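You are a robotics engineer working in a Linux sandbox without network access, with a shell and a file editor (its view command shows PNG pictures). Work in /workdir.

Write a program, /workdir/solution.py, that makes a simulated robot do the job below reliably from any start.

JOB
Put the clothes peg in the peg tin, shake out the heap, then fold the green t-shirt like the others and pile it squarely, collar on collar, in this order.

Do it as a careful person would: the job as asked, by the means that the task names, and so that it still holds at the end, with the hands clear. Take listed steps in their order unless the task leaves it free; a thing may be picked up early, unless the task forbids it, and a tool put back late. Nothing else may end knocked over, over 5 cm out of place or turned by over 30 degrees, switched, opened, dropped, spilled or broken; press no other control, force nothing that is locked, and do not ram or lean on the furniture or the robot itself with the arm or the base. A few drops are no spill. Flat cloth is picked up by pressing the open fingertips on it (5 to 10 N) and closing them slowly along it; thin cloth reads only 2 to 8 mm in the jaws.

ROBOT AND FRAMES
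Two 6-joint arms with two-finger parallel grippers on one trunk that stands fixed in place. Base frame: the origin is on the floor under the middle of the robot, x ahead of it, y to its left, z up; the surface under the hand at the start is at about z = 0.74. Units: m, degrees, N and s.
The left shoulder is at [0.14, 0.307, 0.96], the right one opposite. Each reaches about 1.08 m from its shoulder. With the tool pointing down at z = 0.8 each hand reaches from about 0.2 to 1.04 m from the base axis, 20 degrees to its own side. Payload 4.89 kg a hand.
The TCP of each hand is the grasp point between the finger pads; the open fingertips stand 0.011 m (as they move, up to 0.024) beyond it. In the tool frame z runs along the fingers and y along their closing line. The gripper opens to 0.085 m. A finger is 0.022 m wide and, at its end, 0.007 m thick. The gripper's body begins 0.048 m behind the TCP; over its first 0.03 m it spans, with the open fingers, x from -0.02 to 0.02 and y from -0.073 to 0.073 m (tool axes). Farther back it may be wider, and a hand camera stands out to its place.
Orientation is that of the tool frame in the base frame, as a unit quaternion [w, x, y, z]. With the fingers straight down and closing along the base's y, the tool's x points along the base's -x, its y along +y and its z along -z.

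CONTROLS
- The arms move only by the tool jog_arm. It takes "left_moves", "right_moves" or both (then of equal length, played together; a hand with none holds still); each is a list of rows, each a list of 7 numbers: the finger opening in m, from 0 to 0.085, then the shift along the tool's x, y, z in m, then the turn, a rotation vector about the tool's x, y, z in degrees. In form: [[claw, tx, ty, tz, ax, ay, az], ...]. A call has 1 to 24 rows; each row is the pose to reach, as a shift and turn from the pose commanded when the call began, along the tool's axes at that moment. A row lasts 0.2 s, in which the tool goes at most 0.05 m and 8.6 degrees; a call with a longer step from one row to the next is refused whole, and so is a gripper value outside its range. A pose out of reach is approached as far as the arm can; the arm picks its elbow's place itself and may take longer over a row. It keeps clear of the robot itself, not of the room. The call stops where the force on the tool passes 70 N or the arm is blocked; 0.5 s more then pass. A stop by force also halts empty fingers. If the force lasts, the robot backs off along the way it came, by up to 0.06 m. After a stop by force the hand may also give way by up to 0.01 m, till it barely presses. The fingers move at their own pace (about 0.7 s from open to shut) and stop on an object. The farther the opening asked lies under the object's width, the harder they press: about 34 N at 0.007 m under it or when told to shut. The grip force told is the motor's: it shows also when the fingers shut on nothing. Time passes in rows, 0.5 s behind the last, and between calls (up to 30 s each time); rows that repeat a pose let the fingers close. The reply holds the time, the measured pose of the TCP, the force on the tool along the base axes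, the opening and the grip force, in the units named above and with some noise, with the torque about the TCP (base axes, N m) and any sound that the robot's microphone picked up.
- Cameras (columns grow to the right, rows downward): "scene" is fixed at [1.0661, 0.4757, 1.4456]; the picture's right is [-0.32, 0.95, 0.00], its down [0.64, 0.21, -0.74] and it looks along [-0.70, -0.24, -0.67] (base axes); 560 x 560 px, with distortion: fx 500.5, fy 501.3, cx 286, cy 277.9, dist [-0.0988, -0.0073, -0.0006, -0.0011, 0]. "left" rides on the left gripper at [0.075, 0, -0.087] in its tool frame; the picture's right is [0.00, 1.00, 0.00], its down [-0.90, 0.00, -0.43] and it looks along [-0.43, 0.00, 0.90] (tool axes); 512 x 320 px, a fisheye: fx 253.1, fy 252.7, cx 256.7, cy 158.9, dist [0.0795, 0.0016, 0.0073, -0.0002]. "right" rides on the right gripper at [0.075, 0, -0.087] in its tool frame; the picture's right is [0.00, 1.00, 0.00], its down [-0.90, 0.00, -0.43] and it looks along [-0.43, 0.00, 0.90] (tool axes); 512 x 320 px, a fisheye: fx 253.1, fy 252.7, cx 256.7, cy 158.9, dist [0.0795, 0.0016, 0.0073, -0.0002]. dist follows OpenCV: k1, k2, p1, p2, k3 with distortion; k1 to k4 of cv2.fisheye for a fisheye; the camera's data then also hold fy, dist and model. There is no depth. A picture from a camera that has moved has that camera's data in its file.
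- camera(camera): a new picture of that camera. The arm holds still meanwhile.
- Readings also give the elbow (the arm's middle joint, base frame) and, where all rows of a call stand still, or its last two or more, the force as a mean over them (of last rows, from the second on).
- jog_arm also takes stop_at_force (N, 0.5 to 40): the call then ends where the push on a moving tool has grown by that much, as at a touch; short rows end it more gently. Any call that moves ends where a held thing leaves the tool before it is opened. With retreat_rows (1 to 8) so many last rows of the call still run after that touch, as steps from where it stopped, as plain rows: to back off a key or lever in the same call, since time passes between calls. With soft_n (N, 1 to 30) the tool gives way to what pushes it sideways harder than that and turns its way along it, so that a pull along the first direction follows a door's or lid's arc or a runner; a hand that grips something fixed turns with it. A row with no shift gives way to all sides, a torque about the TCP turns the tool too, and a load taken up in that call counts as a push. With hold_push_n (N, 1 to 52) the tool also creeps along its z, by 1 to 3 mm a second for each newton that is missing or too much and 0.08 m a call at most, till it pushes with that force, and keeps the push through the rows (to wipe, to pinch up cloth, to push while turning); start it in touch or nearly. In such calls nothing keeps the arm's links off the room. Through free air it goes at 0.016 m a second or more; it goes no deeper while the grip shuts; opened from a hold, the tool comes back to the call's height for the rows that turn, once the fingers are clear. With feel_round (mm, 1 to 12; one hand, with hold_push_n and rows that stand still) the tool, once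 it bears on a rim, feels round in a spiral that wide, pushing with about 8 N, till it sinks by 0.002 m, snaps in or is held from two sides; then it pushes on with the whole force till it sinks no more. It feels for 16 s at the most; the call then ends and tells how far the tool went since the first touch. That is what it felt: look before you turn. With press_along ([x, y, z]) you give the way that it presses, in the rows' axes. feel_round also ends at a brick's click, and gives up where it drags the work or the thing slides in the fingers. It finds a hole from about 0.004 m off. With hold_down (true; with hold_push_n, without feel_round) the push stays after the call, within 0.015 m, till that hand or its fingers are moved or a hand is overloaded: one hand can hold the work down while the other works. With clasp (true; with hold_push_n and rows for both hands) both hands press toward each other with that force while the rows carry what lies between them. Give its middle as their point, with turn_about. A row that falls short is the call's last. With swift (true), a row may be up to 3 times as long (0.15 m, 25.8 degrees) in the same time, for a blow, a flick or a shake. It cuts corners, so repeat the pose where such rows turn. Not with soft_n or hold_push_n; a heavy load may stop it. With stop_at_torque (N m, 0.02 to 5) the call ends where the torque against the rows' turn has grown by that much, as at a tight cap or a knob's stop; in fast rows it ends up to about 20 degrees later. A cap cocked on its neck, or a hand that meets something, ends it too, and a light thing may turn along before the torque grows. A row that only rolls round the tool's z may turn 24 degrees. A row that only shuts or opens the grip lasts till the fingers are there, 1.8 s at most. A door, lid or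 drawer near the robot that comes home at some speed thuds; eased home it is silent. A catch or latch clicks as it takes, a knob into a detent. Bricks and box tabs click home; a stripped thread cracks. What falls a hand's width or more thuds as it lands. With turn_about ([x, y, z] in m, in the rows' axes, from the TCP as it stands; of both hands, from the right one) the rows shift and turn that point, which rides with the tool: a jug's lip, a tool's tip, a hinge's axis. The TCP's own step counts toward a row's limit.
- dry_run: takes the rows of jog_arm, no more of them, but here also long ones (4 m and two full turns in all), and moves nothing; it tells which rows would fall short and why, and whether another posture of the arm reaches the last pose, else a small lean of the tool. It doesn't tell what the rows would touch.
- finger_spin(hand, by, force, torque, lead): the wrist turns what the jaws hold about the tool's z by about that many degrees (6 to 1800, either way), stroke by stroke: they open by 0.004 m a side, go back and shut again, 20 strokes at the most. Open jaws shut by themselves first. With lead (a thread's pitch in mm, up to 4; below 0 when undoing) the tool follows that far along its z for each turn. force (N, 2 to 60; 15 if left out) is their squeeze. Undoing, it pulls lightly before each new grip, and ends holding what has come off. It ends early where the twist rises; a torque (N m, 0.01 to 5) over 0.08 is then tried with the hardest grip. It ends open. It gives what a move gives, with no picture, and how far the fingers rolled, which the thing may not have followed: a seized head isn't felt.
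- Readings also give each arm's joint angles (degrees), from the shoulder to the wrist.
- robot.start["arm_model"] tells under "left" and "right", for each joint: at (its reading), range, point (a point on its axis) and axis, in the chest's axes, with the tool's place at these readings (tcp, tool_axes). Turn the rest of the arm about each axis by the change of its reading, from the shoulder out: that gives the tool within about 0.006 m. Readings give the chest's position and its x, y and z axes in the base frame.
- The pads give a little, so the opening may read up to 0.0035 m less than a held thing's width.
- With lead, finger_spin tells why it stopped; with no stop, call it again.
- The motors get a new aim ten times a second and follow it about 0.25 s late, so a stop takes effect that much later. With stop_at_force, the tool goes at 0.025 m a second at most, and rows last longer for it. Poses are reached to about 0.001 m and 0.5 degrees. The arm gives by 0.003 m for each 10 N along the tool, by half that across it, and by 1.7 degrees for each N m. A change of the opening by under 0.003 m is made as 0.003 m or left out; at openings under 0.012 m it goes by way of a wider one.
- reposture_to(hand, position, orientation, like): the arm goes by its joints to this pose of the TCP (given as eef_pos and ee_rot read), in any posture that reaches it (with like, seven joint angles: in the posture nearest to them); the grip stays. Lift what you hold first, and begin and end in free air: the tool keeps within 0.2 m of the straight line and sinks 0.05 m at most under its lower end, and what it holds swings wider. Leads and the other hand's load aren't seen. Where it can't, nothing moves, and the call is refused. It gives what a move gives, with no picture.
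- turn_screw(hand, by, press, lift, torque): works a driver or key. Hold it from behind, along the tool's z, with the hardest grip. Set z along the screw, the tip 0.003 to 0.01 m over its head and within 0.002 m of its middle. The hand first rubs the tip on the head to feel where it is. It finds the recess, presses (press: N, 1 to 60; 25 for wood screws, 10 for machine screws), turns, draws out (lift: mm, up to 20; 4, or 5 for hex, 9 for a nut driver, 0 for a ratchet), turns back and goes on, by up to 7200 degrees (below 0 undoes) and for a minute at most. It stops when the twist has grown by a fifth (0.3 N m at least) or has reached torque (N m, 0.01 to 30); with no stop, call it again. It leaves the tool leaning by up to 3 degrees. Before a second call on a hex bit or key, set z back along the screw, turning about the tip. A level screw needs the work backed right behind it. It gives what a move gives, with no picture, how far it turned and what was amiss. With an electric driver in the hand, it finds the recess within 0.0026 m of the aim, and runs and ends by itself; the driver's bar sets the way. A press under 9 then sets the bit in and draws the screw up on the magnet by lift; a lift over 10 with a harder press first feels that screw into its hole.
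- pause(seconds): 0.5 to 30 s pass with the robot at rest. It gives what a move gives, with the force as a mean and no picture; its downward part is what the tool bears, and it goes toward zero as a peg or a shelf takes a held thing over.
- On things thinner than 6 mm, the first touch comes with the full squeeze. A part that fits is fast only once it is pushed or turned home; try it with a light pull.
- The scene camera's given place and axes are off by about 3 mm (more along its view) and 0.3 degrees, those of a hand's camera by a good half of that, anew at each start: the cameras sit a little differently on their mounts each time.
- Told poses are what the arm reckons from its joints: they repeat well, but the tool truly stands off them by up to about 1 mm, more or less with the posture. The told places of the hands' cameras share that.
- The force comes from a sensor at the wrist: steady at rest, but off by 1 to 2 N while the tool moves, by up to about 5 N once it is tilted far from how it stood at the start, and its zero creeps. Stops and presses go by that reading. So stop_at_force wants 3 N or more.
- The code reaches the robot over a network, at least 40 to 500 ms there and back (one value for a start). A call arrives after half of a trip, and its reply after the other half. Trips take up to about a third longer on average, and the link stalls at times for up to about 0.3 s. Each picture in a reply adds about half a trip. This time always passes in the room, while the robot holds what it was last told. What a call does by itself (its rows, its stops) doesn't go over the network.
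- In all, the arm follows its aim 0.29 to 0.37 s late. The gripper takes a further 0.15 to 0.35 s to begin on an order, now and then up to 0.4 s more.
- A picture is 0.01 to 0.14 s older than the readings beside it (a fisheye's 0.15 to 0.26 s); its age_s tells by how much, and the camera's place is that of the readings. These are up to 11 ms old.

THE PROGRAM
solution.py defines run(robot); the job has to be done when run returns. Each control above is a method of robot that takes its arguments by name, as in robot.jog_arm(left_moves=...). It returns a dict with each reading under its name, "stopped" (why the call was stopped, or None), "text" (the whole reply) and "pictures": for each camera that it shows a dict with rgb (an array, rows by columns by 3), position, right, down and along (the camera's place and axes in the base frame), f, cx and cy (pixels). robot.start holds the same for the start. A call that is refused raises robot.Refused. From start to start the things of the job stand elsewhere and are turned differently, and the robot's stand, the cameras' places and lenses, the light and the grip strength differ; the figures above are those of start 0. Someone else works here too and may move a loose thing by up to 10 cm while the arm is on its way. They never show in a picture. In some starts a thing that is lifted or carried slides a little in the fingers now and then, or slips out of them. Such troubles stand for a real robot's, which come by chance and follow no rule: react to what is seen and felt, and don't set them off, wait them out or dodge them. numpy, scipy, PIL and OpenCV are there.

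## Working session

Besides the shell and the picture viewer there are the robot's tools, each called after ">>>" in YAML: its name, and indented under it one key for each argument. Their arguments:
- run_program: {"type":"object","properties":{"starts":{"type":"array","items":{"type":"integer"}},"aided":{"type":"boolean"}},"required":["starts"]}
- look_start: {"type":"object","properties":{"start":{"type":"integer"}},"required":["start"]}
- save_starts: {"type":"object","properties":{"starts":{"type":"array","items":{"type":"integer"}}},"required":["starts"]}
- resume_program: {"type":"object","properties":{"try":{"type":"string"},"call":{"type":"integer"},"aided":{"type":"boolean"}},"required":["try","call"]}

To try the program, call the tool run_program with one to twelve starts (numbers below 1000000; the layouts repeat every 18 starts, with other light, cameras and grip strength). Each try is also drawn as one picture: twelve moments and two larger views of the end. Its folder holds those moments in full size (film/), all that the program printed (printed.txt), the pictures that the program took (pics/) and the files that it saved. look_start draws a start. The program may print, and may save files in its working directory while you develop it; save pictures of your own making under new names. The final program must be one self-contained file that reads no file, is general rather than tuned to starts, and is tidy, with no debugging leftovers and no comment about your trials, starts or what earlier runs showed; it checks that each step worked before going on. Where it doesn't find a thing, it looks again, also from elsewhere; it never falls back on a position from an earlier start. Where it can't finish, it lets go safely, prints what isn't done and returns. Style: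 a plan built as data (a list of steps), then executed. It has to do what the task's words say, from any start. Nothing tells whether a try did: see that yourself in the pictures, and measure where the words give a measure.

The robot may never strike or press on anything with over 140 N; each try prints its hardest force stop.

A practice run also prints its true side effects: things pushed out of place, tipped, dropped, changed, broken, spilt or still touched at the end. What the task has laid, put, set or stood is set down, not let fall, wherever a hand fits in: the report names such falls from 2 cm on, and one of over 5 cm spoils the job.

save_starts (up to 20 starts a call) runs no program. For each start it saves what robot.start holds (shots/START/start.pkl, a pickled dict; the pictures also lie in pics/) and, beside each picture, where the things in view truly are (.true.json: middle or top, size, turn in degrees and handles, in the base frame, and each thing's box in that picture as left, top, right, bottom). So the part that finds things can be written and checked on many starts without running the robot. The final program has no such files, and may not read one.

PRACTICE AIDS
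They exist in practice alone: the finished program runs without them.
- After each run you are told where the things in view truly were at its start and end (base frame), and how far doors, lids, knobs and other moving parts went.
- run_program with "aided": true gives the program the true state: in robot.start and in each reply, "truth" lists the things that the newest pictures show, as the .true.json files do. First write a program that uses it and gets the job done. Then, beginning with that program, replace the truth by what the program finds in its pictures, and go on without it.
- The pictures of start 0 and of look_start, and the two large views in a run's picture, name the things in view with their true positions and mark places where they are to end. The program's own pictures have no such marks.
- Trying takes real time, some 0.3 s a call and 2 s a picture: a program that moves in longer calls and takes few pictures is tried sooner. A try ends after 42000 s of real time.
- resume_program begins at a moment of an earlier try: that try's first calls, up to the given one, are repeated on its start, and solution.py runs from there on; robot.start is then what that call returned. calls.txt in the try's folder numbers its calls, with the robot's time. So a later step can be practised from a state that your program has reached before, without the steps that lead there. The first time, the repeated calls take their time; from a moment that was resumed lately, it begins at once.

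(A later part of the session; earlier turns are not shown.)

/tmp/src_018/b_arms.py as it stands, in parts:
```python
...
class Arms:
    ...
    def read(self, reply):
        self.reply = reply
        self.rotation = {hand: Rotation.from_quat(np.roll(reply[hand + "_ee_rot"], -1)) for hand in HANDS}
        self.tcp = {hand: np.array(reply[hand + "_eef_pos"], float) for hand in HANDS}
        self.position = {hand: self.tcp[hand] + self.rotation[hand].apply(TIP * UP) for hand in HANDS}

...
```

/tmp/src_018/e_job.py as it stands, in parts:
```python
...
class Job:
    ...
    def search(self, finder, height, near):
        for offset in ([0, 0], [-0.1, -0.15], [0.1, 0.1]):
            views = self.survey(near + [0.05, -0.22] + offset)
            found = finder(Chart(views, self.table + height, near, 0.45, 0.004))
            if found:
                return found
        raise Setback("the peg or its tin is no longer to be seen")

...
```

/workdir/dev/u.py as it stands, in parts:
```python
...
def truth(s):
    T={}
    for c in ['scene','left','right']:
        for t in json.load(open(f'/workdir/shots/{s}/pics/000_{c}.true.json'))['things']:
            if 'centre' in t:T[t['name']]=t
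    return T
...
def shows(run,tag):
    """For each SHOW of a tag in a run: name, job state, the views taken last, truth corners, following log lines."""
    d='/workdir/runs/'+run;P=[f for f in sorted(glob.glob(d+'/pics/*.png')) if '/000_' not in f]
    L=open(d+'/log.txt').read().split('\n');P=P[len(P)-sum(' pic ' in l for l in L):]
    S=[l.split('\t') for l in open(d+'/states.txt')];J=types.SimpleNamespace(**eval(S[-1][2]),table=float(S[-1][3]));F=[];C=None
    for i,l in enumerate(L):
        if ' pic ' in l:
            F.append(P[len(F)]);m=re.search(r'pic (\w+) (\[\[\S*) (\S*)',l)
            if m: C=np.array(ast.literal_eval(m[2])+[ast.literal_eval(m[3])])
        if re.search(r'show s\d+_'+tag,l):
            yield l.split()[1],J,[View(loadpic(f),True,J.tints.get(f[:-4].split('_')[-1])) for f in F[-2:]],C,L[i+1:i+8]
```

View /workdir/dev/v.png

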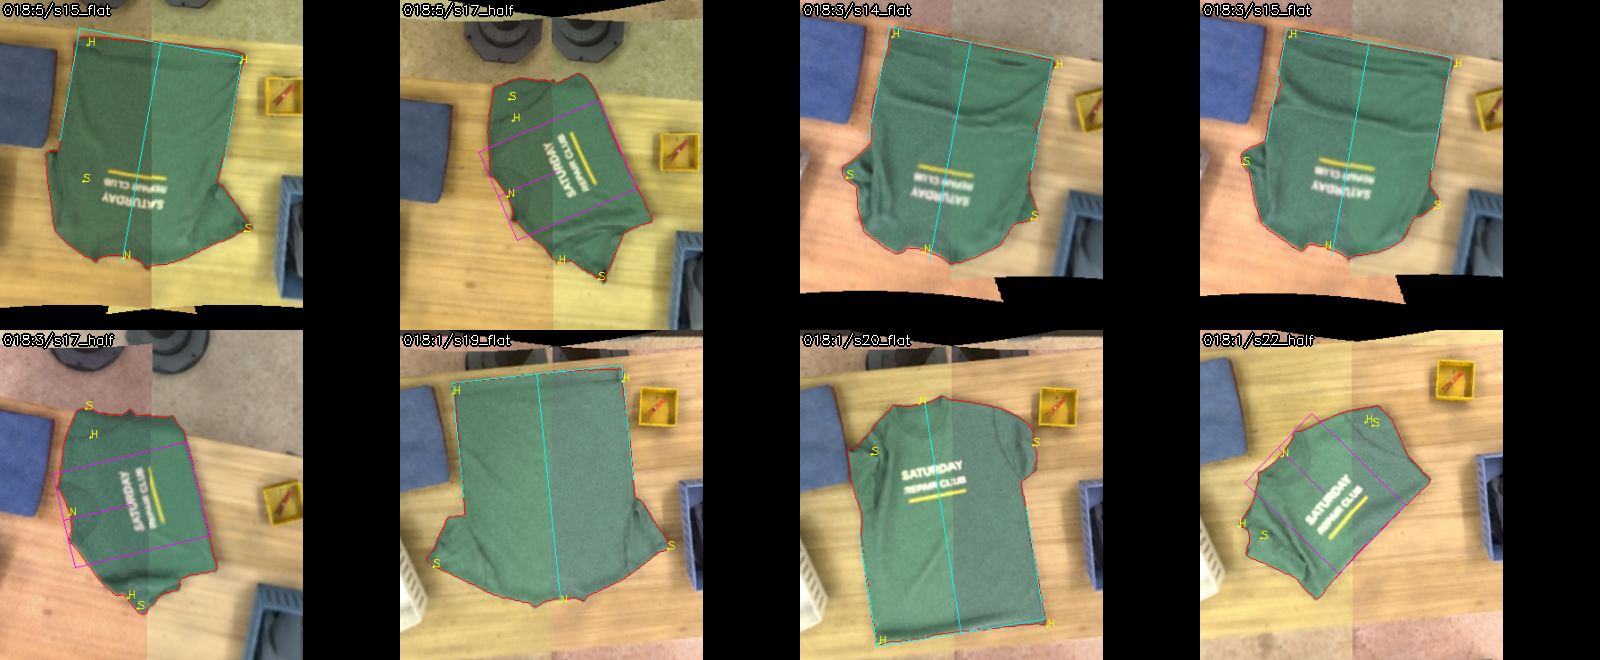

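```bash
cd /workdir; ls runs/018_start5/pics | tail -12; ls runs/018_start5/film; grep -n -A27 "STEP fold it in half" runs/018_start3/log.txt | cut -c1-300; grep -B4 "SETBACK" runs/018_start3/log.txt | cut -c1-330
```

```text
124_left.json
124_left.png
125_right.json
125_right.png
138_right.json
138_right.png
151_right.json
151_right.png
164_right.json
164_right.png
167_left.json
167_left.png
00_0s.png
01_13s.png
02_32s.png
03_59s.png
04_81s.png
05_100s.png
06_130s.png
07_165s.png
08_195s.png
09_247s.png
10_295s.png
11_341s.png
133:== STEP fold it in half after call 88
134-half place 1 -0.1319 [0.15 0.12] -70.0 [ 5  1 15 24] [-0.138 -0.116 -0.028  0.043]
135- 89[2042|192.8] 9 sw l:[0.84  0.325 0.764] F[0 0 0] g50.5 r:[ 0.764 -0.095  0.764] F[0 0 0] g50.2 
136- 90[2086|196.1] 10 ho l:[0.841 0.325 0.758] F[ 1 -1 10] g4.6 r:[ 0.764 -0.095  0.757] F[0 1 7] g3.4 
137- 91[2129|199.0] 10  l:[0.837 0.322 1.192] F[-1  0  0] g4.6 r:[ 0.767 -0.098  1.193] F[ 0  1 -1] g3.0 
138- 92[2151|200.1] 2 st l:[0.839 0.325 1.195] F[ 0  0 -1] g4.6 r:[ 0.765 -0.098  1.194] F[ 0  0 -1] g3.0 
139-width 0.429
140- 93[2211|204.7] 15  l:[ 0.97  -0.121  1.156] F[-2  1 -1] g4.6 r:[ 0.57  -0.198  1.176] F[ 1  0 -1] g3.0 
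141- 94[2273|208.5] 17  l:[0.934 0.235 0.822] F[-1  1  0] g4.6 r:[0.513 0.151 0.838] F[ 1 -1  0] g3.0 right hand out of reach, approached as far as the arm can: row 15 (row 15: the arm would meet the other arm; short by 0.024 m and 0.0 degrees)
142- 95[2295|209.5] 2  l:[0.926 0.27  0.796] F[-1 -1  0] g4.6 r:[0.512 0.165 0.828] F[0 0 0] g3.0 right hand out of reach, approached as far as the arm can: row 1 (row 1: the arm would meet the other arm; short by 0.032 m and 0.0 degrees)
143- 96[2310|210.4] 1  l:[0.921 0.302 0.772] F[-1  0  0] g4.6 r:[0.51  0.172 0.821] F[ 1 -1  0] g3.0 right hand out of reach, approached as far as the arm can: row 1 (row 1: the arm would meet the other arm; short by 0.039 m and 0.0 degrees)
144- 97[2332|211.9] 13  l:[0.921 0.303 0.771] F[0 0 0] g8.7 r:[0.51  0.18  0.816] F[0 0 0] g8.7 right hand out of reach, approached as far as the arm can: row 1 (row 1: the arm would meet the other arm; short by 0.012 m and 0.0 degrees)
145- 98[2354|213.4] 12  l:[0.922 0.303 0.772] F[ 0  0 -1] g17.5 r:[0.51  0.18  0.816] F[0 0 0] g17.9 right hand out of reach, approached as far as the arm can: row 1 (row 1: the arm would meet the other arm; short by 0.032 m and 0.0 degrees)
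146- 99[2378|214.9] 11  l:[0.921 0.302 0.771] F[0 0 0] g27.0 r:[0.51  0.18  0.816] F[0 0 0] g25.8 right hand out of reach, approached as far as the arm can: row 1 (row 1: the arm would meet the other arm; short by 0.049 m and 0.0 degrees)
147-100[2401|216.4] 10  l:[0.922 0.303 0.771] F[0 0 0] g35.0 r:[0.509 0.18  0.815] F[0 0 0] g35.0 right hand out of reach, approached as far as the arm can: row 1 (row 1: the arm would meet the other arm; short by 0.048 m and 0.0 degrees)
148-101[2414|217.3] 9  l:[0.921 0.303 0.771] F[0 0 0] g35.0 r:[0.509 0.18  0.815] F[0 0 0] g35.0 right hand out of reach, approached as far as the arm can: row 1 (row 1: the arm would meet the other arm; short by 0.05 m and 0.0 degrees)
149-102[2422|218.2] 8  l:[0.921 0.303 0.771] F[0 1 0] g35.0 r:[0.509 0.18  0.815] F[0 0 0] g35.0 right hand out of reach, approached as far as the arm can: row 1 (row 1: the arm would meet the other arm; short by 0.049 m and 0.0 degrees)
150-103[2437|219.1] 7  l:[0.921 0.303 0.771] F[0 1 0] g35.0 r:[0.509 0.18  0.815] F[0 0 0] g35.0 right hand out of reach, approached as far as the arm can: row 1 (row 1: the arm would meet the other arm; short by 0.049 m and 0.0 degrees)
151-104[2450|220.0] 6  l:[0.918 0.322 0.776] F[0 1 0] g35.0 r:[0.509 0.18  0.815] F[0 0 0] g35.0 right hand out of reach, approached as far as the arm can: row 1 (row 1: the arm would meet the other arm; short by 0.05 m and 0.0 degrees)
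152-105[2461|220.8] 5  l:[0.915 0.344 0.781] F[0 1 0] g35.0 r:[0.506 0.197 0.809] F[0 0 0] g35.0 right hand out of reach, approached as far as the arm can: row 1 (row 1: the arm would meet the other arm; short by 0.032 m and 0.0 degrees)
153-106[2471|221.7] 4  l:[0.916 0.342 0.801] F[0 0 0] g35.0 r:[0.506 0.203 0.808] F[0 0 0] g35.0 right hand out of reach, approached as far as the arm can: row 1 (row 1: the arm would meet the other arm; short by 0.043 m and 0.0 degrees)
154-107[2472|222.6] 3  l:[0.914 0.342 0.821] F[-1  0  0] g35.0 r:[0.505 0.21  0.809] F[0 0 0] g35.0 right hand out of reach, approached as far as the arm can: row 1 (row 1: the arm would meet the other arm; short by 0.042 m and 0.0 degrees)
155-108[2473|223.5] 2  l:[0.918 0.323 0.861] F[0 1 0] g35.0 r:[0.504 0.216 0.815] F[0 0 0] g35.0 right hand out of reach, approached as far as the arm can: row 1 (row 1: the arm would meet the other arm; short by 0.042 m and 0.0 degrees)
156-109[2474|224.6] 1  l:[0.92  0.312 0.881] F[0 1 0] g35.0 r:[0.504 0.217 0.82 ] F[0 0 0] g35.0 left hand out of reach, approached as far as the arm can: row 1 (row 1: the arm would meet the other arm; short by 0.022 m and 0.0 degrees) | right hand out of reach, approached as far as the arm can: ro
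157-== STEP fold its sides under after call 109
158-110[2475|226.2] 4 sw l:[0.756 0.394 1.157] F[-1  0  0] g35.0 
159-111[2477|228.7] 9 sw r:[ 0.666 -0.327  1.177] F[0 0 0] g85.1 
160-112[2479|  0.0] pic right [[1.018,0.075,0.733],[0.569,-0.03,0.733],[0.49,-0.044,0.647],[1.048,0.101,0.735]] [0.786,-0.09,0.734] 0.52 0.776
114[2481|  0.0] pic left [[1.018,0.075,0.733],[0.569,-0.03,0.733],[0.49,-0.044,0.647],[1.048,0.101,0.735]] [0.786,-0.09,0.734] 0.52 0.776
115[2482|  0.0] pic right [[1.018,0.075,0.733],[0.569,-0.03,0.733],[0.49,-0.044,0.647],[1.048,0.101,0.735]] [0.786,-0.09,0.734] 0.52 0.776
   show s17_half Pile(Frame([0.7571, 0.08377],-76.472),0.38757,0.27083)
half 0.3876 [-0.218  0.236] 0.0008 -0.0792 -0.0024 0.0028
SETBACK the first fold isn't right
--
163[4130|354.6] 4 sw r:[0.939 0.208 0.897] F[ 2 -1  0] g50.5 right hand out of reach, approached as far as the arm can: row 1 (row 1: joint 3 at its end (1 is at the shoulder); short by 0.059 m and 5.0 degrees)
164[4143|355.5] 3 sw r:[0.939 0.207 0.894] F[ 2 -1  0] g50.5 right hand out of reach, approached as far as the arm can: row 1 (row 1: joint 3 at its end (1 is at the shoulder); short by 0.086 m and 12.0 degrees)
165[4155|356.5] 2 sw r:[0.939 0.207 0.892] F[ 1 -1  0] g50.5 right hand out of reach, approached as far as the arm can: row 1 (row 1: joint 3 at its end (1 is at the shoulder); short by 0.11 m and 18.0 degrees)
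166[4165|357.4] 1 sw r:[0.939 0.207 0.889] F[ 2 -1  1] g50.5 right hand out of reach, approached as far as the arm can: row 1 (row 1: joint 3 at its end (1 is at the shoulder); short by 0.134 m and 25.0 degrees)
SETBACK a move was cut short: the arm can't get there
--
207[5356|457.8] 4 sw r:[0.86  0.304 0.889] F[ 2 -1  0] g50.2 right hand out of reach, approached as far as the arm can: row 1 (row 1: joint 3 at its end (1 is at the shoulder); short by 0.045 m and 4.0 degrees)
208[5364|458.7] 3 sw r:[0.86  0.304 0.886] F[ 2 -1  0] g50.2 right hand out of reach, approached as far as the arm can: row 1 (row 1: joint 3 at its end (1 is at the shoulder); short by 0.074 m and 10.0 degrees)
209[5373|459.6] 2 sw r:[0.859 0.304 0.884] F[ 1 -1  0] g50.2 right hand out of reach, approached as far as the arm can: row 1 (row 1: joint 3 at its end (1 is at the shoulder); short by 0.1 m and 17.0 degrees)
210[5381|460.5] 1 sw r:[0.859 0.304 0.88 ] F[ 1 -1  0] g50.2 right hand out of reach, approached as far as the arm can: row 1 (row 1: joint 3 at its end (1 is at the shoulder); short by 0.123 m and 23.0 degrees)
SETBACK a move was cut short: the arm can't get there
--
242[6194|530.5] 10 ho l:[ 0.852 -0.029  0.759] F[0 0 6] g4.6 
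243[6218|532.6] 7 sw l:[ 0.825 -0.001  0.891] F[0 0 0] g3.4 
244[6245|535.4] 9 sw l:[0.722 0.293 1.472] F[ 0  1 -1] g3.4 r:[ 0.664 -0.004  1.471] F[1 0 0] g4.6 
245[6282|539.6] 23 st l:[0.741 0.383 1.472] F[-1  1  0] g0.0 r:[ 0.649 -0.094  1.473] F[ 1  0 -1] g4.6 stopped in row 10 (left hand): the held thing left the tool; the commanded pose is now the measured one
SETBACK the shirt has slipped out of the fingers
```

View /workdir/runs/018_start1/film.png

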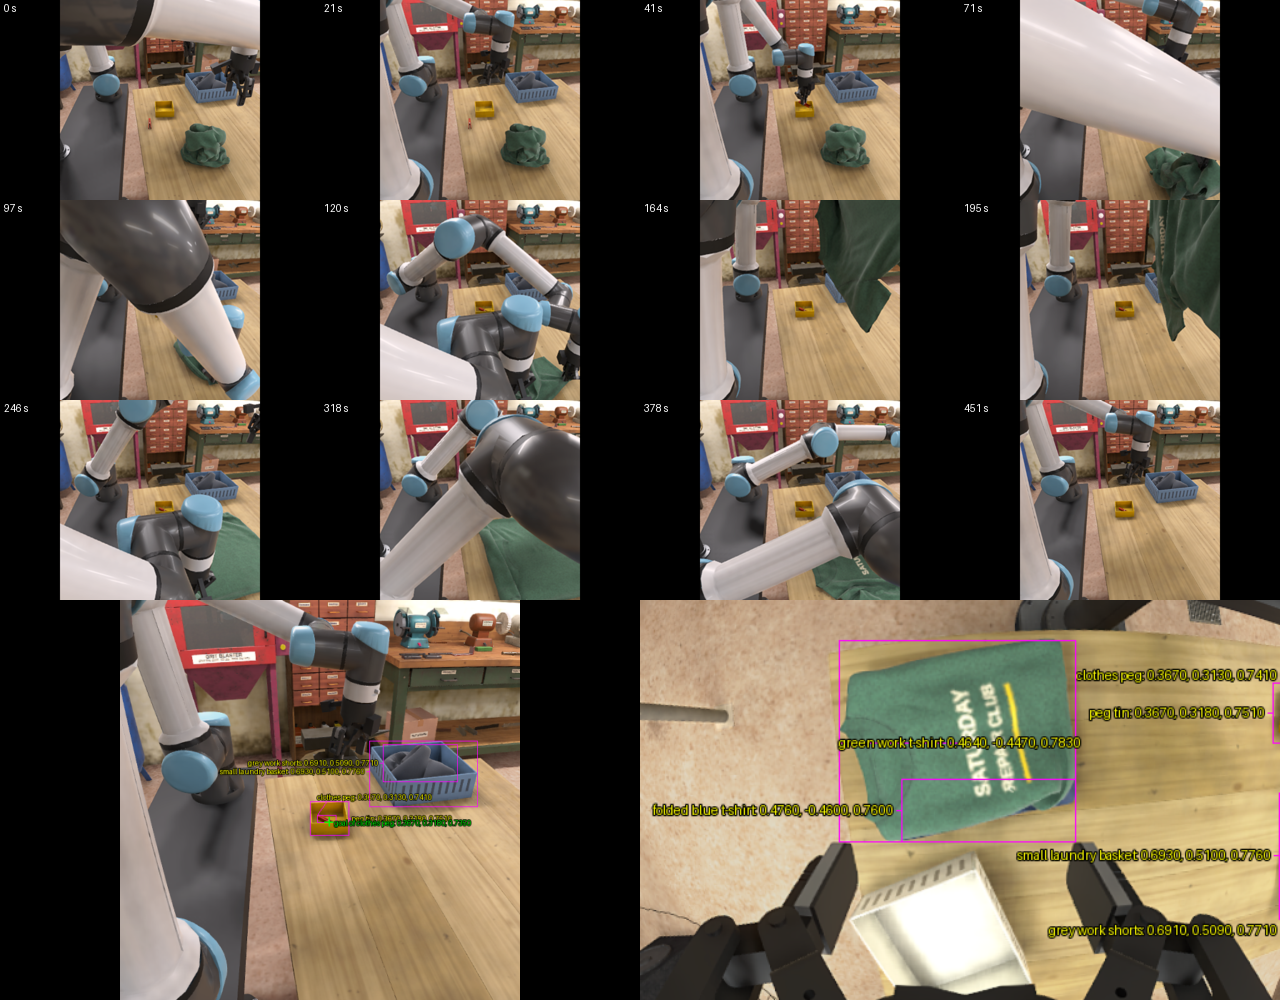

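```bash
cd /workdir; cat > dev/raw.py <<'E'
import sys,re,glob,cv2,numpy as np,json
# raw.py tag runs... : raw pictures that came just before each show of tag
tag=sys.argv[1];ims=[]
for d in sys.argv[2:]:
    pics=sorted(p for p in glob.glob(d+'/pics/*.png') if not p.split('/')[-1].startswith('000'))
    k=-1
    for l in open(d+'/log.txt'):
        if '] pic ' in l:k+=1
        if 'show' in l and '_'+tag in l:
            im=cv2.imread(pics[k])[0:290,90:410];im=cv2.resize(im,None,fx=1.65,fy=1.65,interpolation=cv2.INTER_CUBIC)
            cv2.putText(im,d[5:]+l.split()[1],(3,14),0,.5,(0,0,255),1);ims.append(im)
while len(ims)%3:ims.append(ims[0]*0)
cv2.imwrite('dev/v.png',np.vstack([np.hstack(ims[i:i+3]) for i in range(0,len(ims),3)]))
E
python3 dev/raw.py final runs/018_start{1,5,4,6}; grep -A24 "STEP fold its" runs/018_start1/log.txt | cut -c1-200 | tail -15;  grep -B16 -m2 "SETBACK a move" runs/018_start3/log.txt | cut -c1-200 | grep -v "row 1 (row 1"
```

```text
146[4933|415.6] 10 sw l:[0.696 0.156 0.769] F[0 0 1] g49.7 r:[ 0.51  -0.032  0.769] F[1 0 1] g49.7 
147[5000|420.6] 10 ho l:[0.696 0.156 0.76 ] F[-1 -1  9] g8.1 r:[ 0.511 -0.031  0.759] F[ 0  1 10] g5.9 
148[5061|424.3] 14  l:[0.76  0.09  1.314] F[-2  1 -1] g7.3 r:[ 0.581 -0.099  1.317] F[ 0  1 -1] g5.9 
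149[5068|  0.0] dry_run left hand would fall short: row 17, 18, 19, 20 (row 17: the arm would meet the other arm; short by 0.008 m and 0.0 degrees; anothe
150[5074|  0.0] dry_run every row is in reach
lay 0.0 -12 -0.017 0.004 0.01
151[5134|429.2] 16  l:[ 0.368 -0.323  1.312] F[ 1 -1 -2] g6.7 r:[ 0.432 -0.593  1.313] F[ 0  1 -1] g5.9 
152[5194|433.3] 16  l:[ 0.604 -0.276  1.046] F[-1  0 -1] g6.7 r:[ 0.665 -0.539  1.044] F[0 0 0] g5.9 
153[5265|437.4] 16  l:[ 0.331 -0.337  0.814] F[ 1 -1  2] g6.7 r:[ 0.388 -0.598  0.813] F[1 1 1] g5.9 
154[5335|441.3] 10  l:[ 0.332 -0.336  0.944] F[0 0 1] g34.8 r:[ 0.39  -0.597  0.943] F[ 0  0 -1] g35.1 
155[5338|444.4] 10 sw l:[0.468 0.354 1.11 ] F[0 0 1] g34.8 r:[ 0.51  -0.597  1.063] F[ 0  0 -1] g35.1 
== STEP get it squarely on the pile after call 155
156[5340|446.7] 7 sw r:[ 0.519 -0.46   1.179] F[0 0 0] g85.3 
157[5341|  0.0] pic right [[0.527,-0.586,0.772],[0.457,-0.579,0.772],[0.528,-0.502,0.78],[0.406,-0.494,0.771]] [0.516,-0.626,0.772] 0.28 0.826
   show s23_final Pile(Frame([0.47283, -0.45958],282.373),0.35271,0.27008)
156[3795|332.0] 10 sw l:[0.723 0.288 1.469] F[0 1 0] g2.7 r:[0.67  0.004 1.468] F[ 2  0 -1] g3.0 
157[3848|337.0] 23 st l:[0.742 0.385 1.471] F[-1 -1 -1] g2.7 r:[ 0.65  -0.093  1.472] F[2 2 0] g3.0 stopped in row 11 (left hand): the force on the tool changed by as much as was asked; the commanded 
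width 0.4855
158[3912|342.4] 19 sw l:[0.974 0.324 1.411] F[ 0  1 -1] g2.7 r:[ 0.889 -0.129  1.412] F[2 0 1] g3.0 
159[4001|347.8] 19  l:[0.621 0.358 0.854] F[-1  0  1] g2.7 r:[ 0.543 -0.015  0.856] F[0 0 1] g3.0 
160[4081|351.6] 11 sw l:[0.626 0.408 0.866] F[-1  0  0] g2.7 r:[0.665 0.068 1.175] F[0 0 0] g85.1 
161[4082|  0.0] pic right [[0.983,0.235,0.733],[0.769,-0.028,0.739],[0.526,-0.014,0.75],[0.646,0.417,0.733]] [0.619,0.334,0.774] 0.54 0.855
extent 0.4146
hem? 0.3419 0.047
   show s23_trail
trail right 0.5867 [0.423 0.133]
162[4118|353.8] 10 sw r:[0.939 0.208 0.899] F[ 1 -1  1] g50.5 right hand out of reach, approached as far as the arm can: row 6 (row 6: joint 3 at its end (1 is at the shoulder); short by 0.037 m and 3
SETBACK a move was cut short: the arm can't get there
--
200[5054|435.8] 9 sw l:[0.727 0.317 1.472] F[ 0  1 -1] g2.3 r:[ 0.661 -0.026  1.471] F[ 1 -1 -1] g7.2 
201[5130|441.0] 20 st l:[0.748 0.419 1.472] F[ 0 -2  0] g2.3 r:[ 0.643 -0.128  1.472] F[ 2  2 -1] g7.6 stopped in row 12 (right hand): the force on the tool changed by as much as was asked; the comman
width 0.5569
202[5196|446.4] 19 sw l:[0.982 0.36  1.376] F[ 0  0 -1] g2.3 r:[ 0.886 -0.162  1.378] F[2 0 0] g7.2 
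203[5264|451.6] 18  l:[0.62  0.356 0.853] F[0 0 1] g1.9 r:[ 0.548 -0.014  0.854] F[0 0 0] g6.8 
204[5318|454.5] 11 sw l:[0.626 0.409 0.866] F[-1  0  0] g1.9 r:[0.664 0.07  1.175] F[0 0 0] g85.1 
205[5320|  0.0] pic right [[0.623,0.443,0.733],[0.78,0.415,0.74],[0.66,-0.119,0.742],[0.51,-0.08,0.733]] [0.519,0.004,0.797] 0.45 0.851
extent 0.2964
hem? 0.3216 0.0731
   show s28_trail
trail right 0.5494 [0.311 0.211]
206[5348|456.9] 10 sw r:[0.86  0.304 0.891] F[ 1 -1  0] g50.2 right hand out of reach, approached as far as the arm can: row 6 (row 6: joint 3 at its end (1 is at the shoulder); short by 0.023 m and 4
SETBACK a move was cut short: the arm can't get there
```

View /workdir/dev/v.png

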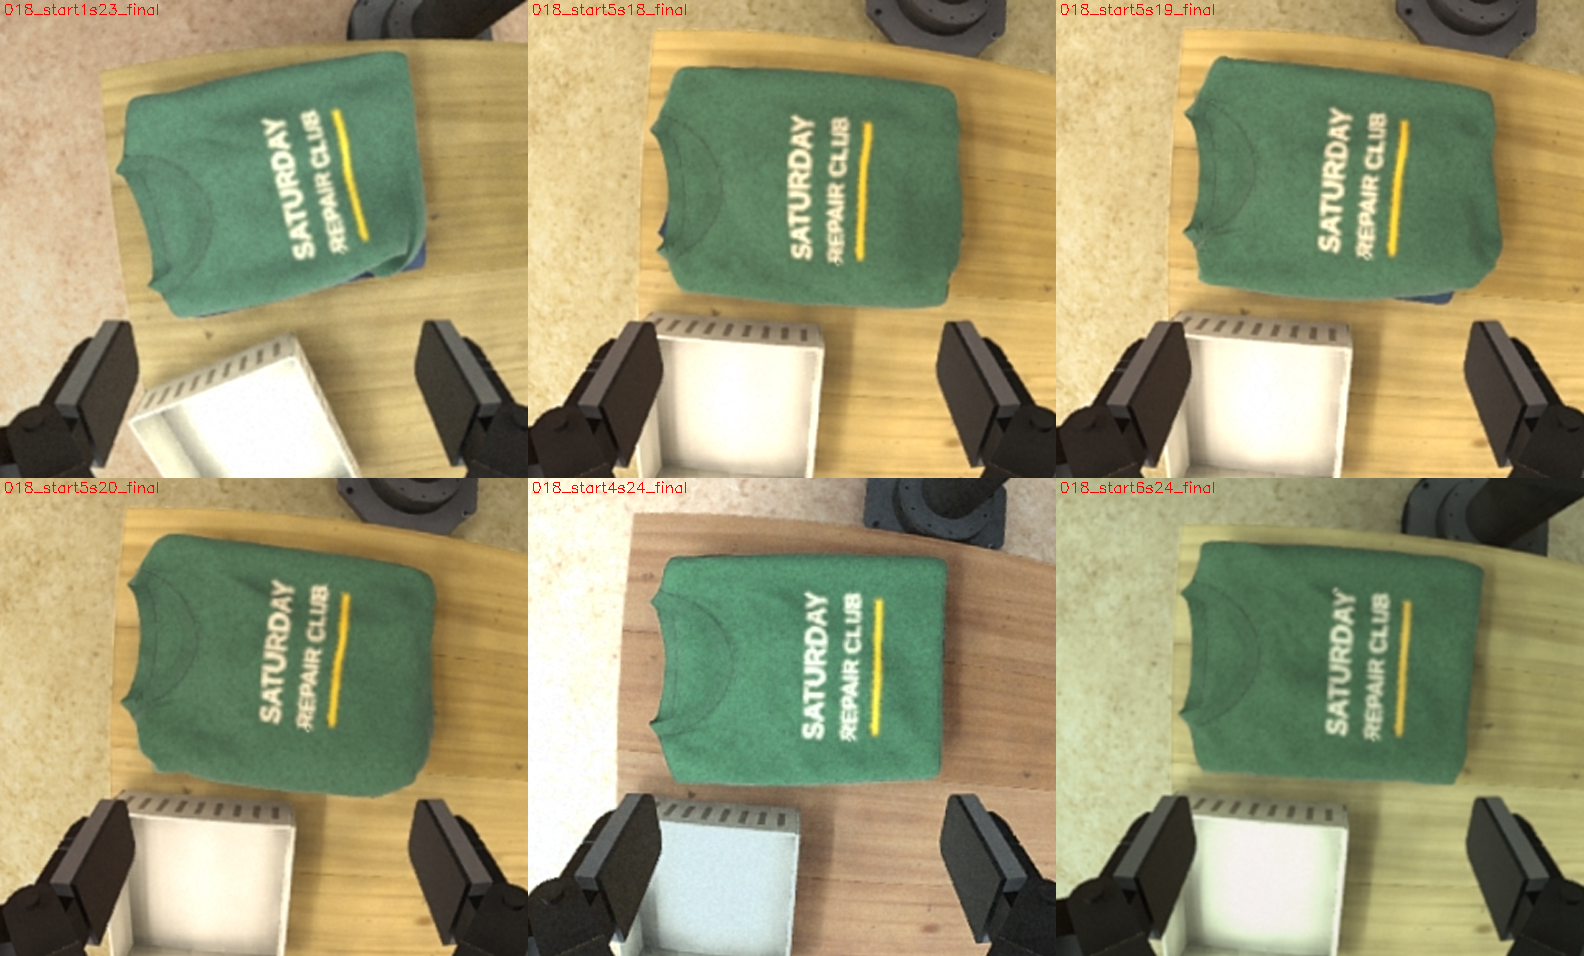

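```bash
cd /workdir; python3 dev/mont.py 8 200 200 runs/018_start{3,1,6,4}/s*trail.png; grep -h -E "^(trail|width|SETB)" runs/018_start3/log.txt | cut -c1-60 | tr '\n' ';'; grep -B3 "SETBACK" runs/018_start{6,4}/log.txt | cut -c1-260
```

```text
trail left 0.38 [0.363 0.036];width 0.5888;trail right 0.5328 [0.352 0.22 ] [ 0.384 -0.212];width 0.4655;width 0.4428;width 0.429;SETBACK the first fold isn't right;trail left 0.38 [0.387 0.148] [ 0.24  -0.257];width 0.5809;trail left 0.5369 [ 0.345 -0.191];width 0.4855;trail right 0.5867 [0.423 0.133];SETBACK a move was cut short: the arm can't get there;trail left 0.38 [0.344 0.084];width 0.5569;trail right 0.5494 [0.311 0.211];SETBACK a move was cut short: the arm can't get there;trail left 0.38 [ 0.346 -0.147];SETBACK the shirt has slipped out of the fingers;trail left 0.38 [ 0.365 -0.113];width 0.4444;trail right 0.6 [ 0.311 -0.186];width 0.6682;trail right 0.4914 [ 0.26 -0.1 ];width 0.621;trail left 0.38 [0.468 0.031];width 0.6902;runs/018_start6/log.txt- 59[1362|130.7] 21 st l:[0.51  0.3   1.478] F[ 1  0 -1] g4.0 r:[ 0.48  -0.245  1.478] F[ 0  0 -1] g4.0 stopped in row 12 (right hand): the force on the tool changed by as much as was asked; the commanded pose now lies on the row's line,
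runs/018_start6/log.txt-width 0.5453
runs/018_start6/log.txt- 60[1427|135.6] 19 sw l:[0.82  0.271 1.392] F[ 1  0 -1] g3.6 r:[ 0.793 -0.247  1.391] F[ 2  0 -2] g0.0 
runs/018_start6/log.txt:SETBACK the shirt has slipped out of the fingers
--
runs/018_start4/log.txt- 20[  31| 31.5] 20 st l:[0.504 0.237 0.767] F[-1  0  1] g39.5 stopped in row 11 (left hand): the force on the tool changed by as much as was asked; the commanded pose now lies on the row's line, as far along as the tool got
runs/018_start4/log.txt- 21[  32| 34.1] 5  l:[0.504 0.237 0.769] F[0 0 0] g5.2 
runs/018_start4/log.txt- 22[  34| 35.7] 3  l:[0.504 0.237 0.869] F[0 0 0] g5.2 
runs/018_start4/log.txt:SETBACK the peg isn't between the fingers
```

View /workdir/dev/v.png

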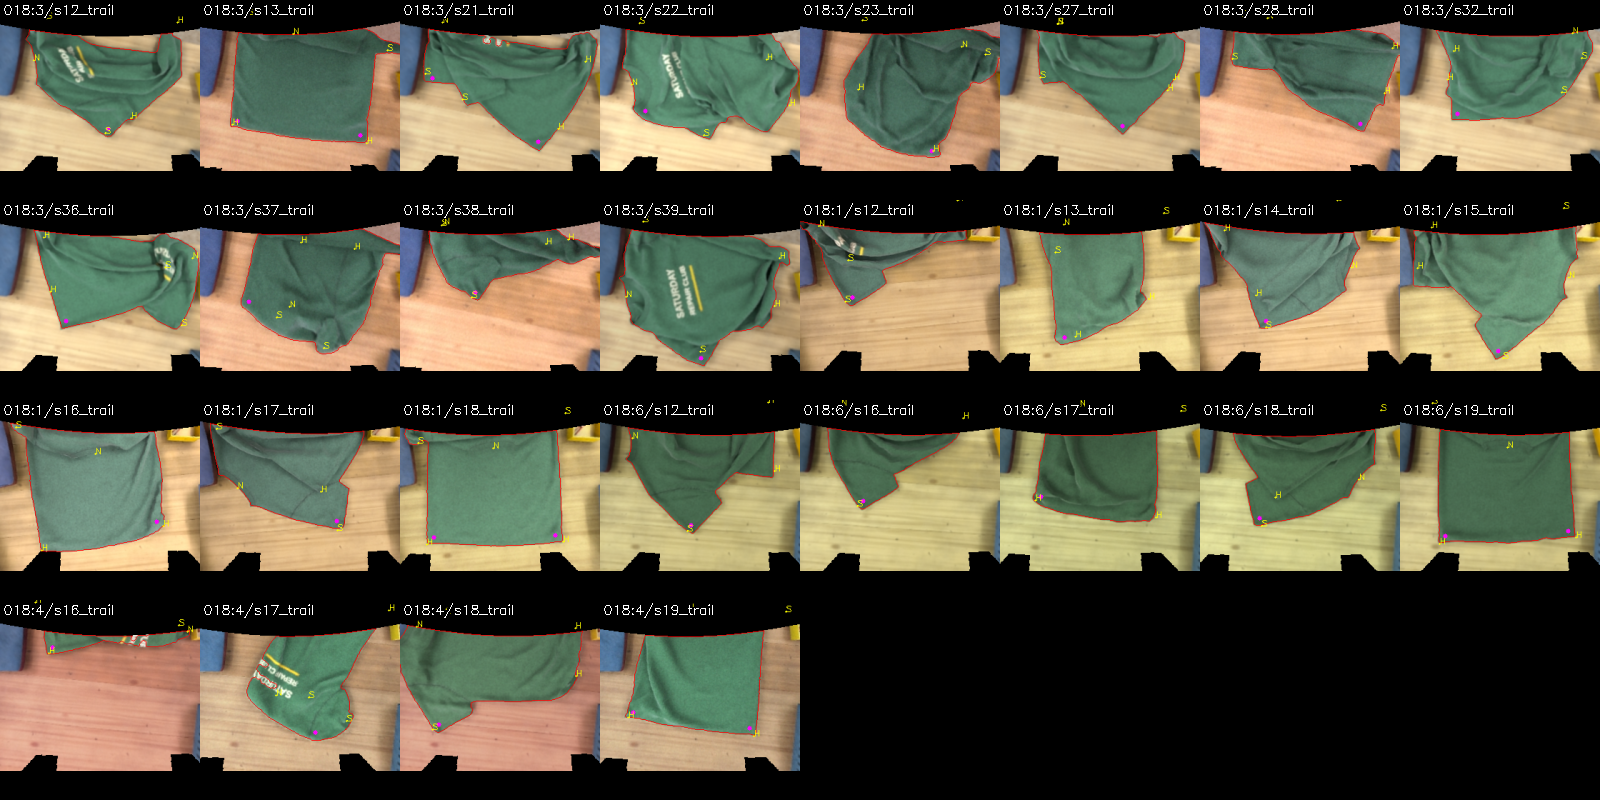

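```bash
cd /workdir; cat > dev/hl.py <<'E'
import sys,re,numpy as np
np.set_printoptions(precision=3,suppress=True)
for d in sys.argv[1:]:
    L=open(d+'/log.txt').read().split('\n');pic=None;out=''
    for i,l in enumerate(L):
        if '] pic ' in l and '[[' in l:
            p=l[l.index('[['):].split();pic=np.array(eval(p[0])+[eval(p[1])]);op=p[2]
        if l.startswith('print'):pr=l.split()[-2];bd=L[i-1].split()[1:];o0=op
        m=re.search(r's\d+_(half|final) Pile\(Frame\((\[.*?\]),(.*?)\),(.*?),',l)
        if m:
            o=np.array(eval(m[2]));a=np.radians(float(m[3]));h=float(m[4]);ax=np.array([[np.cos(a),np.sin(a)],[-np.sin(a),np.cos(a)]])
            q=(pic[:,:2]-o)@ax.T+[h/2+(0.009 if m[1]=='final' else 0),0]
            f=' '.join(f'{c}{x*100:.0f},{y*100:.0f}' for c,(x,y) in zip('HHSSN',q))
            if m[1]=='half':
                g=[re.findall(r'g([\d.]+)',x) for x in L[i:i+8] if ' ho ' in x]
                print(d[5:],'open',o0,'reach',bd[-1],'p2c',pr,'| half %.3f'%h,f,g[:1])
            else: print('        ',f,L[i+1][:12],L[i+2][:95] if L[i+2].startswith('fit') else '')
E
python3 dev/hl.py $(grep -l "_half" runs/01[2-8]*/log.txt | xargs -n1 dirname); python3 - <<'E'
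for l in open('/workdir/runs/018_start4/truth.txt'):
    n,t=l.split(' ',1);t=eval(t)
    if 12<int(n)<36:print(n,[(x.get('middle'),x.get('turned',x.get('turn'))) for x in t if 'clothes peg' in x['name']])
E
```

```text
013_start12 open 0.87 reach 0.771 p2c 89.0625 | half 0.346 H33,23 H32,-23 S20,-26 S20,23 N31,1 [['8.0', '6.9']]
         H36,1 H34,-5 S20,7 S19,-7 N34,-0 final [-0.17 
         H35,4 H33,-4 S20,9 S19,-4 N34,1 final [-0.17 
         H34,1 H33,-3 S21,10 S19,-6 N33,0 final [-0.17 
013_start2 open 0.83 reach 0.782 p2c 86.4375 | half 0.382 H31,22 H26,-21 S27,-22 S19,23 N37,2 [['5.2', '5.9']]
014_start10 open 0.87 reach 0.6248 p2c 0.2345 | half 0.367 H30,24 H28,-22 S24,-26 S24,26 N35,-0 [['5.3', '6.3']]
         H29,-0 H30,-6 S24,7 S22,-6 N36,-1 final [-0.19 fit [-0.01  -0.001  0.011 -0.002] [ 0.02  -0.001] [0.002 0.001 0.011 0.002] 0.2624
         H29,-0 H30,-4 S23,9 S22,-7 N36,-1 final [-0.19 fit [-0.01   0.005  0.01  -0.005] [ 0.02  -0.011] [0.001 0.002 0.011 0.003] -0.3505
         H28,-2 H29,-2 S22,9 S23,-4 N36,-1 final [-0.19 fit [-0.017  0.007  0.009  0.009] [0.026 0.002] [0.003 0.004 0.013 0.006] 0.0762
014_start13 open 0.86 reach 0.6262 p2c 0.2337 | half 0.366 H30,23 H27,-24 S23,-26 S23,22 N35,0 [['3.6', '6.1']]
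         H31,-1 H30,-3 S22,7 S20,-6 N36,0 final [-0.18 fit [-0.006  0.001  0.009 -0.001] [ 0.015 -0.002] [0.001 0.001 0.011 0.007] 0.2552
014_start14 open 0.9 reach 0.6377 p2c 0.1966 | half 0.370 H29,25 H28,-21 S26,-27 S24,30 N36,0 [['7.6', '4.9']]
         H10,-3 H11,-3 S8,5 S3,-7 N20,1 final [-0.34 fit [-0.161 -0.001 -0.147 -0.009] [ 0.014 -0.008] [0.006 0.001 0.016 0.01 ] 0.2177
         H15,-3 H17,-1 S12,4 S5,-7 N28,2 final [-0.27 fit [-0.09   0.019 -0.048 -0.026] [ 0.035 -0.054] [0.005 0.008 0.022 0.019] 4.2511
         H19,-3 H22,-2 S17,4 S8,-7 N32,2 final [-0.22 fit [-0.045  0.011 -0.004 -0.027] [ 0.031 -0.055] [0.004 0.009 0.014 0.007] 4.3823
         H20,-3 H24,-2 S18,4 S10,-7 N32,2 final [-0.22 fit [-0.039  0.006  0.005 -0.028] [ 0.031 -0.057] [0.004 0.009 0.019 0.012] 5.4783
014_start16 open 0.84 reach 0.6006 p2c 0.2313 | half 0.361 H31,21 H28,-22 S24,-26 S19,29 N34,1 [['7.2', '7.2']]
         H31,2 H31,-5 S23,7 S21,-8 N35,-0 final [-0.18 fit [-0.005  0.001  0.002 -0.004] [ 0.004 -0.004] [0.001 0.002 0.012 0.002] 0.9953
018_start1 open 0.87 reach 0.661 p2c 0.2318 | half 0.367 H29,23 H24,-22 S22,-23 S23,21 N35,1 [['8.1', '5.9']]
         H32,3 H30,-4 S24,4 S20,-7 N36,1 final 0.0556 fit [-0.003 -0.009  0.002 -0.006] [0.003 0.002] [0.002 0.001 0.011 0.004] -1.8249
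018_start14 open 0.86 reach 0.6238 p2c 0.2323 | half 0.357 H32,21 H29,-24 S20,-26 S22,29 N34,-1 [['6.7', '5.9']]
         H34,5 H32,-4 S22,4 S23,-5 N35,-0 final -0.006 
         H33,4 H31,-3 S21,5 S21,-6 N35,-2 final 0.0444 fit [ 0.002 -0.004 -0.008 -0.003] [-0.011  0.001] [0.001 0.001 0.009 0.003] -0.5269
         H33,5 H30,-3 S20,6 S21,-5 N34,-1 final 0.0444 
         H33,5 H30,-2 S20,6 S21,-5 N34,-1 final 0.0444 
018_start3 open 0.79 reach 0.6074 p2c 0.2198 | half 0.388 H26,25 H26,-21 S26,-29 S25,29 N37,-1 []
018_start4 open 0.92 reach 0.6733 p2c 0.2355 | half 0.357 H32,24 H31,-23 S24,-27 S22,29 N34,-0 [['7.3', '4.7']]
         H33,3 H32,-2 S22,8 S22,-5 N35,-0 final 0.0397 fit [ 0.009 -0.001  0.005  0.004] [-0.005  0.004] [0.001 0.002 0.011 0.002] 0.5262
018_start5 open 0.82 reach 0.6316 p2c 0.2129 | half 0.366 H29,24 H25,-18 S23,-24 S20,32 N34,1 [['6.0', '5.1']]
         H24,-1 H28,-4 S23,5 S19,-4 N35,1 final 0.0689 fit [-0.016 -0.001  0.005  0.001] [0.017 0.002] [0.001 0.002 0.014 0.003] 1.9347
         H24,-3 H27,-4 S24,5 S21,-5 N35,-1 final 0.0529 fit [-0.031 -0.007 -0.001 -0.003] [0.032 0.001] [0.002 0.001 0.012 0.008] -1.1915
         H22,-3 H27,-3 S24,6 S22,-2 N35,-2 final 0.0529 fit [-0.017 -0.009 -0.001  0.011] [0.019 0.016] [0.001 0.003 0.011 0.003] -1.653
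018_start6 open 0.87 reach 0.6258 p2c 0.2323 | half 0.357 H32,23 H29,-24 S23,-27 S24,24 N34,-0 [['8.1', '6.4']]
         H33,3 H31,-2 S23,6 S22,-6 N36,-1 final 0.047  fit [ 0.008 -0.004  0.001 -0.001] [-0.008  0.002] [0.001 0.001 0.01  0.003] -0.1965
14 [(None, None)]
16 [(None, None)]
18 [(None, None)]
27 [(None, None)]
29 [(None, None)]
32 [(None, None)]
34 [(None, None)]
```

```bash
cd /workdir; python3 - <<'E'
for r in ('018_start4','018_start1'):
    L=open(f'/workdir/runs/{r}/truth.txt').read().strip().split('\n')
    n,t=L[-2].split(' ',1);t=eval(t)
    for x in t:
        if 'shirt' in x['name']:print(x)
for l in open('/workdir/runs/018_start4/truth.txt'):
    n,t=l.split(' ',1);t=eval(t)
    if 12<int(n)<31:print(n,[x for x in t if 'clothes peg' in x['name']])
E
for s in 4 6 14; do grep -A12 "_half" runs/018_start$s/log.txt | grep " l:" | head -6| cut -c1-130; echo; done
```

```text
{'name': 'green work t-shirt', 'centre': [0.519, -0.413, 0.794], 'corners': [[0.656, -0.576, 0.801], [0.642, -0.252, 0.807], [0.387, -0.249, 0.803], [0.379, -0.573, 0.797]], 'top_z': 0.823, 'own_corners': [[0.541, -0.569, 0.785], [0.489, -0.557, 0.793], [0.592, -0.457, 0.793], [0.468, -0.458, 0.784]], 'lies_open': 0.28, 'neck': [0.509, -0.588, 0.786]}
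{'name': 'folded blue t-shirt', 'centre': [0.518, -0.422, 0.773], 'size': [0.286, 0.372, 0.02], 'yaw': 179.0, 'tilt': 0, 'foot_top_z': [0.764, 0.783]}
{'name': 'folded red t-shirt', 'centre': [0.518, -0.429, 0.753], 'size': [0.286, 0.372, 0.02], 'yaw': 177.0, 'tilt': 0, 'foot_top_z': [0.74, 0.766]}
{'name': 'green work t-shirt', 'centre': [0.464, -0.447, 0.783], 'corners': [[0.633, -0.585, 0.784], [0.545, -0.289, 0.792], [0.309, -0.306, 0.795], [0.359, -0.638, 0.779]], 'top_z': 0.826, 'own_corners': [[0.527, -0.586, 0.772], [0.457, -0.579, 0.772], [0.528, -0.502, 0.78], [0.406, -0.494, 0.771]], 'lies_open': 0.28, 'neck': [0.516, -0.626, 0.772]}
{'name': 'folded blue t-shirt', 'centre': [0.476, -0.46, 0.76], 'size': [0.286, 0.372, 0.02], 'yaw': -168.0, 'tilt': 0, 'foot_top_z': [0.751, 0.77]}
{'name': 'folded red t-shirt', 'centre': [0.48, -0.467, 0.74], 'size': [0.286, 0.372, 0.02], 'yaw': -169.0, 'tilt': 0, 'foot_top_z': [0.728, 0.753]}
14 [{'name': 'clothes peg', 'centre': [0.506, 0.237, 0.75], 'size': [0.074, 0.015, 0.012], 'yaw': -85.0, 'tilt': 0, 'foot_top_z': [0.744, 0.756]}]
16 [{'name': 'clothes peg', 'centre': [0.506, 0.237, 0.75], 'size': [0.074, 0.015, 0.012], 'yaw': -85.0, 'tilt': 0, 'foot_top_z': [0.744, 0.756]}]
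18 [{'name': 'clothes peg', 'centre': [0.506, 0.237, 0.75], 'size': [0.074, 0.015, 0.012], 'yaw': -85.0, 'tilt': 0, 'foot_top_z': [0.744, 0.756]}]
27 [{'name': 'clothes peg', 'centre': [0.575, 0.252, 0.75], 'size': [0.074, 0.015, 0.012], 'yaw': -80.0, 'tilt': 0, 'foot_top_z': [0.744, 0.756]}]
29 [{'name': 'clothes peg', 'centre': [0.575, 0.252, 0.75], 'size': [0.074, 0.015, 0.012], 'yaw': -80.0, 'tilt': 0, 'foot_top_z': [0.744, 0.756]}]
136[3702|343.0] 10 sw l:[0.738 0.178 0.777] F[0 0 0] g49.9 r:[ 0.573 -0.015  0.776] F[0 0 0] g49.7 
137[3756|346.3] 10 ho l:[0.738 0.178 0.772] F[-3  0  9] g7.3 r:[ 0.573 -0.015  0.772] F[1 0 9] g4.7 
138[3819|350.3] 14  l:[0.802 0.112 1.319] F[-1  0  1] g6.8 r:[ 0.642 -0.081  1.322] F[1 1 0] g3.9 
140[3884|354.6] 15  l:[ 0.434 -0.27   1.32 ] F[0 0 0] g6.5 r:[ 0.436 -0.534  1.327] F[ 0  2 -1] g3.9 
141[3968|358.9] 16  l:[ 0.673 -0.274  1.054] F[ 0 -1  0] g6.5 r:[ 0.678 -0.537  1.055] F[0 2 0] g3.9 
142[4094|363.1] 16  l:[ 0.402 -0.275  0.826] F[ 0 -1  1] g6.5 r:[ 0.399 -0.531  0.828] F[1 1 0] g3.9 

154[4950|413.4] 10 sw l:[0.667 0.157 0.767] F[0 0 0] g50.1 r:[ 0.496 -0.033  0.767] F[0 0 0] g50.8 
155[5022|418.1] 10 ho l:[0.667 0.157 0.763] F[-2  0  9] g8.1 r:[ 0.496 -0.033  0.763] F[0 0 9] g6.4 
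156[5085|422.1] 14  l:[0.736 0.092 1.312] F[ 0 -1  0] g7.2 r:[ 0.567 -0.101  1.312] F[ 1  1 -1] g6.4 
160[5146|427.0] 15  l:[ 0.365 -0.3    1.312] F[ 0  0 -2] g7.2 r:[ 0.357 -0.57   1.314] F[-1  3  1] g6.4 
161[5199|431.2] 16  l:[ 0.603 -0.316  1.044] F[-1 -1 -1] g7.2 r:[ 0.597 -0.584  1.043] F[-1  2  2] g6.4 
162[5277|435.5] 16  l:[ 0.333 -0.305  0.816] F[1 0 1] g7.2 r:[ 0.318 -0.563  0.815] F[0 2 3] g6.4 

102[2632|234.0] 11 sw l:[ 0.816 -0.054  0.769] F[0 0 1] g50.5 r:[ 0.615 -0.211  0.77 ] F[0 0 0] g50.5 
103[2677|237.1] 10 ho l:[ 0.817 -0.055  0.766] F[ 1 -2  8] g6.7 r:[ 0.615 -0.212  0.767] F[0 0 8] g5.9 
104[2749|241.1] 14  l:[ 0.863 -0.122  1.304] F[ 2 -2 -3] g4.9 r:[ 0.673 -0.292  1.318] F[0 1 0] g5.7 
```

```bash
cd /workdir; cat > dev/hl2.py <<'E'
import sys,re,numpy as np
np.set_printoptions(precision=3,suppress=True)
for d in sys.argv[1:]:
    L=open(d+'/log.txt').read().split('\n');pic=None
    for i,l in enumerate(L):
        if '] pic ' in l and '[[' in l:
            p=l[l.index('[['):].split();pic=np.array(eval(p[0])+[eval(p[1])]);op=p[2]
        if l.startswith('print'):pr=float(l.split()[-2]);px=float(l.split()[1]);bd=L[i-1].split()[1:]
        if l.startswith('half place'):
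            h=[x for x in L[i:i+5] if ' ho ' in x]
            if not h:continue
            a,b=[np.array(x.split(),float)[:2] for x in re.findall(r'[lr]:\[(.*?)\]',h[0])]
            n=np.array([(a-b)[1],-(a-b)[0]]);n/=np.linalg.norm(n);dn=(pic[:,:2]-a)@n;dn*=np.sign(dn[4]);way=l.split()[2]
        m=re.search(r's\d+_(half) Pile\(Frame\((\[.*?\]),(.*?)\),(.*?),',l)
        if m:
            o=np.array(eval(m[2]));a=np.radians(float(m[3]));h=float(m[4]);ax=np.array([[np.cos(a),np.sin(a)],[-np.sin(a),np.cos(a)]])
            q=(pic[:,:2]-o)@ax.T+[h/2,0]
            print(d[5:],way,'print',px,'p2c',pr,'flat H,N from pinch',dn[[0,1,4]],'half N %.3f len %.3f'%(q[4,0],h))
E
python3 dev/hl2.py $(grep -l "_half" runs/01[4-8]*/log.txt | xargs -n1 dirname)
```

```text
014_start10 -1 print 0.3903 p2c 0.2345 flat H,N from pinch [-0.257 -0.286  0.357] half N 0.354 len 0.367
014_start13 -1 print 0.3926 p2c 0.2337 flat H,N from pinch [-0.256 -0.268  0.353] half N 0.353 len 0.366
014_start14 1 print 0.4411 p2c 0.1966 flat H,N from pinch [-0.301 -0.269  0.311] half N 0.357 len 0.370
014_start16 -1 print 0.3693 p2c 0.2313 flat H,N from pinch [-0.251 -0.24   0.345] half N 0.340 len 0.361
018_start1 -1 print 0.4292 p2c 0.2318 flat H,N from pinch [-0.291 -0.317  0.356] half N 0.346 len 0.367
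018_start14 -1 print 0.3914 p2c 0.2323 flat H,N from pinch [-0.279 -0.251  0.35 ] half N 0.342 len 0.357
018_start3 1 print 0.3876 p2c 0.2198 flat H,N from pinch [-0.22  -0.218  0.347] half N 0.369 len 0.388
018_start4 -1 print 0.4378 p2c 0.2355 flat H,N from pinch [-0.324 -0.319  0.346] half N 0.340 len 0.357
018_start5 1 print 0.4187 p2c 0.2129 flat H,N from pinch [-0.252 -0.231  0.342] half N 0.343 len 0.366
018_start6 -1 print 0.3934 p2c 0.2323 flat H,N from pinch [-0.301 -0.267  0.349] half N 0.343 len 0.357
```

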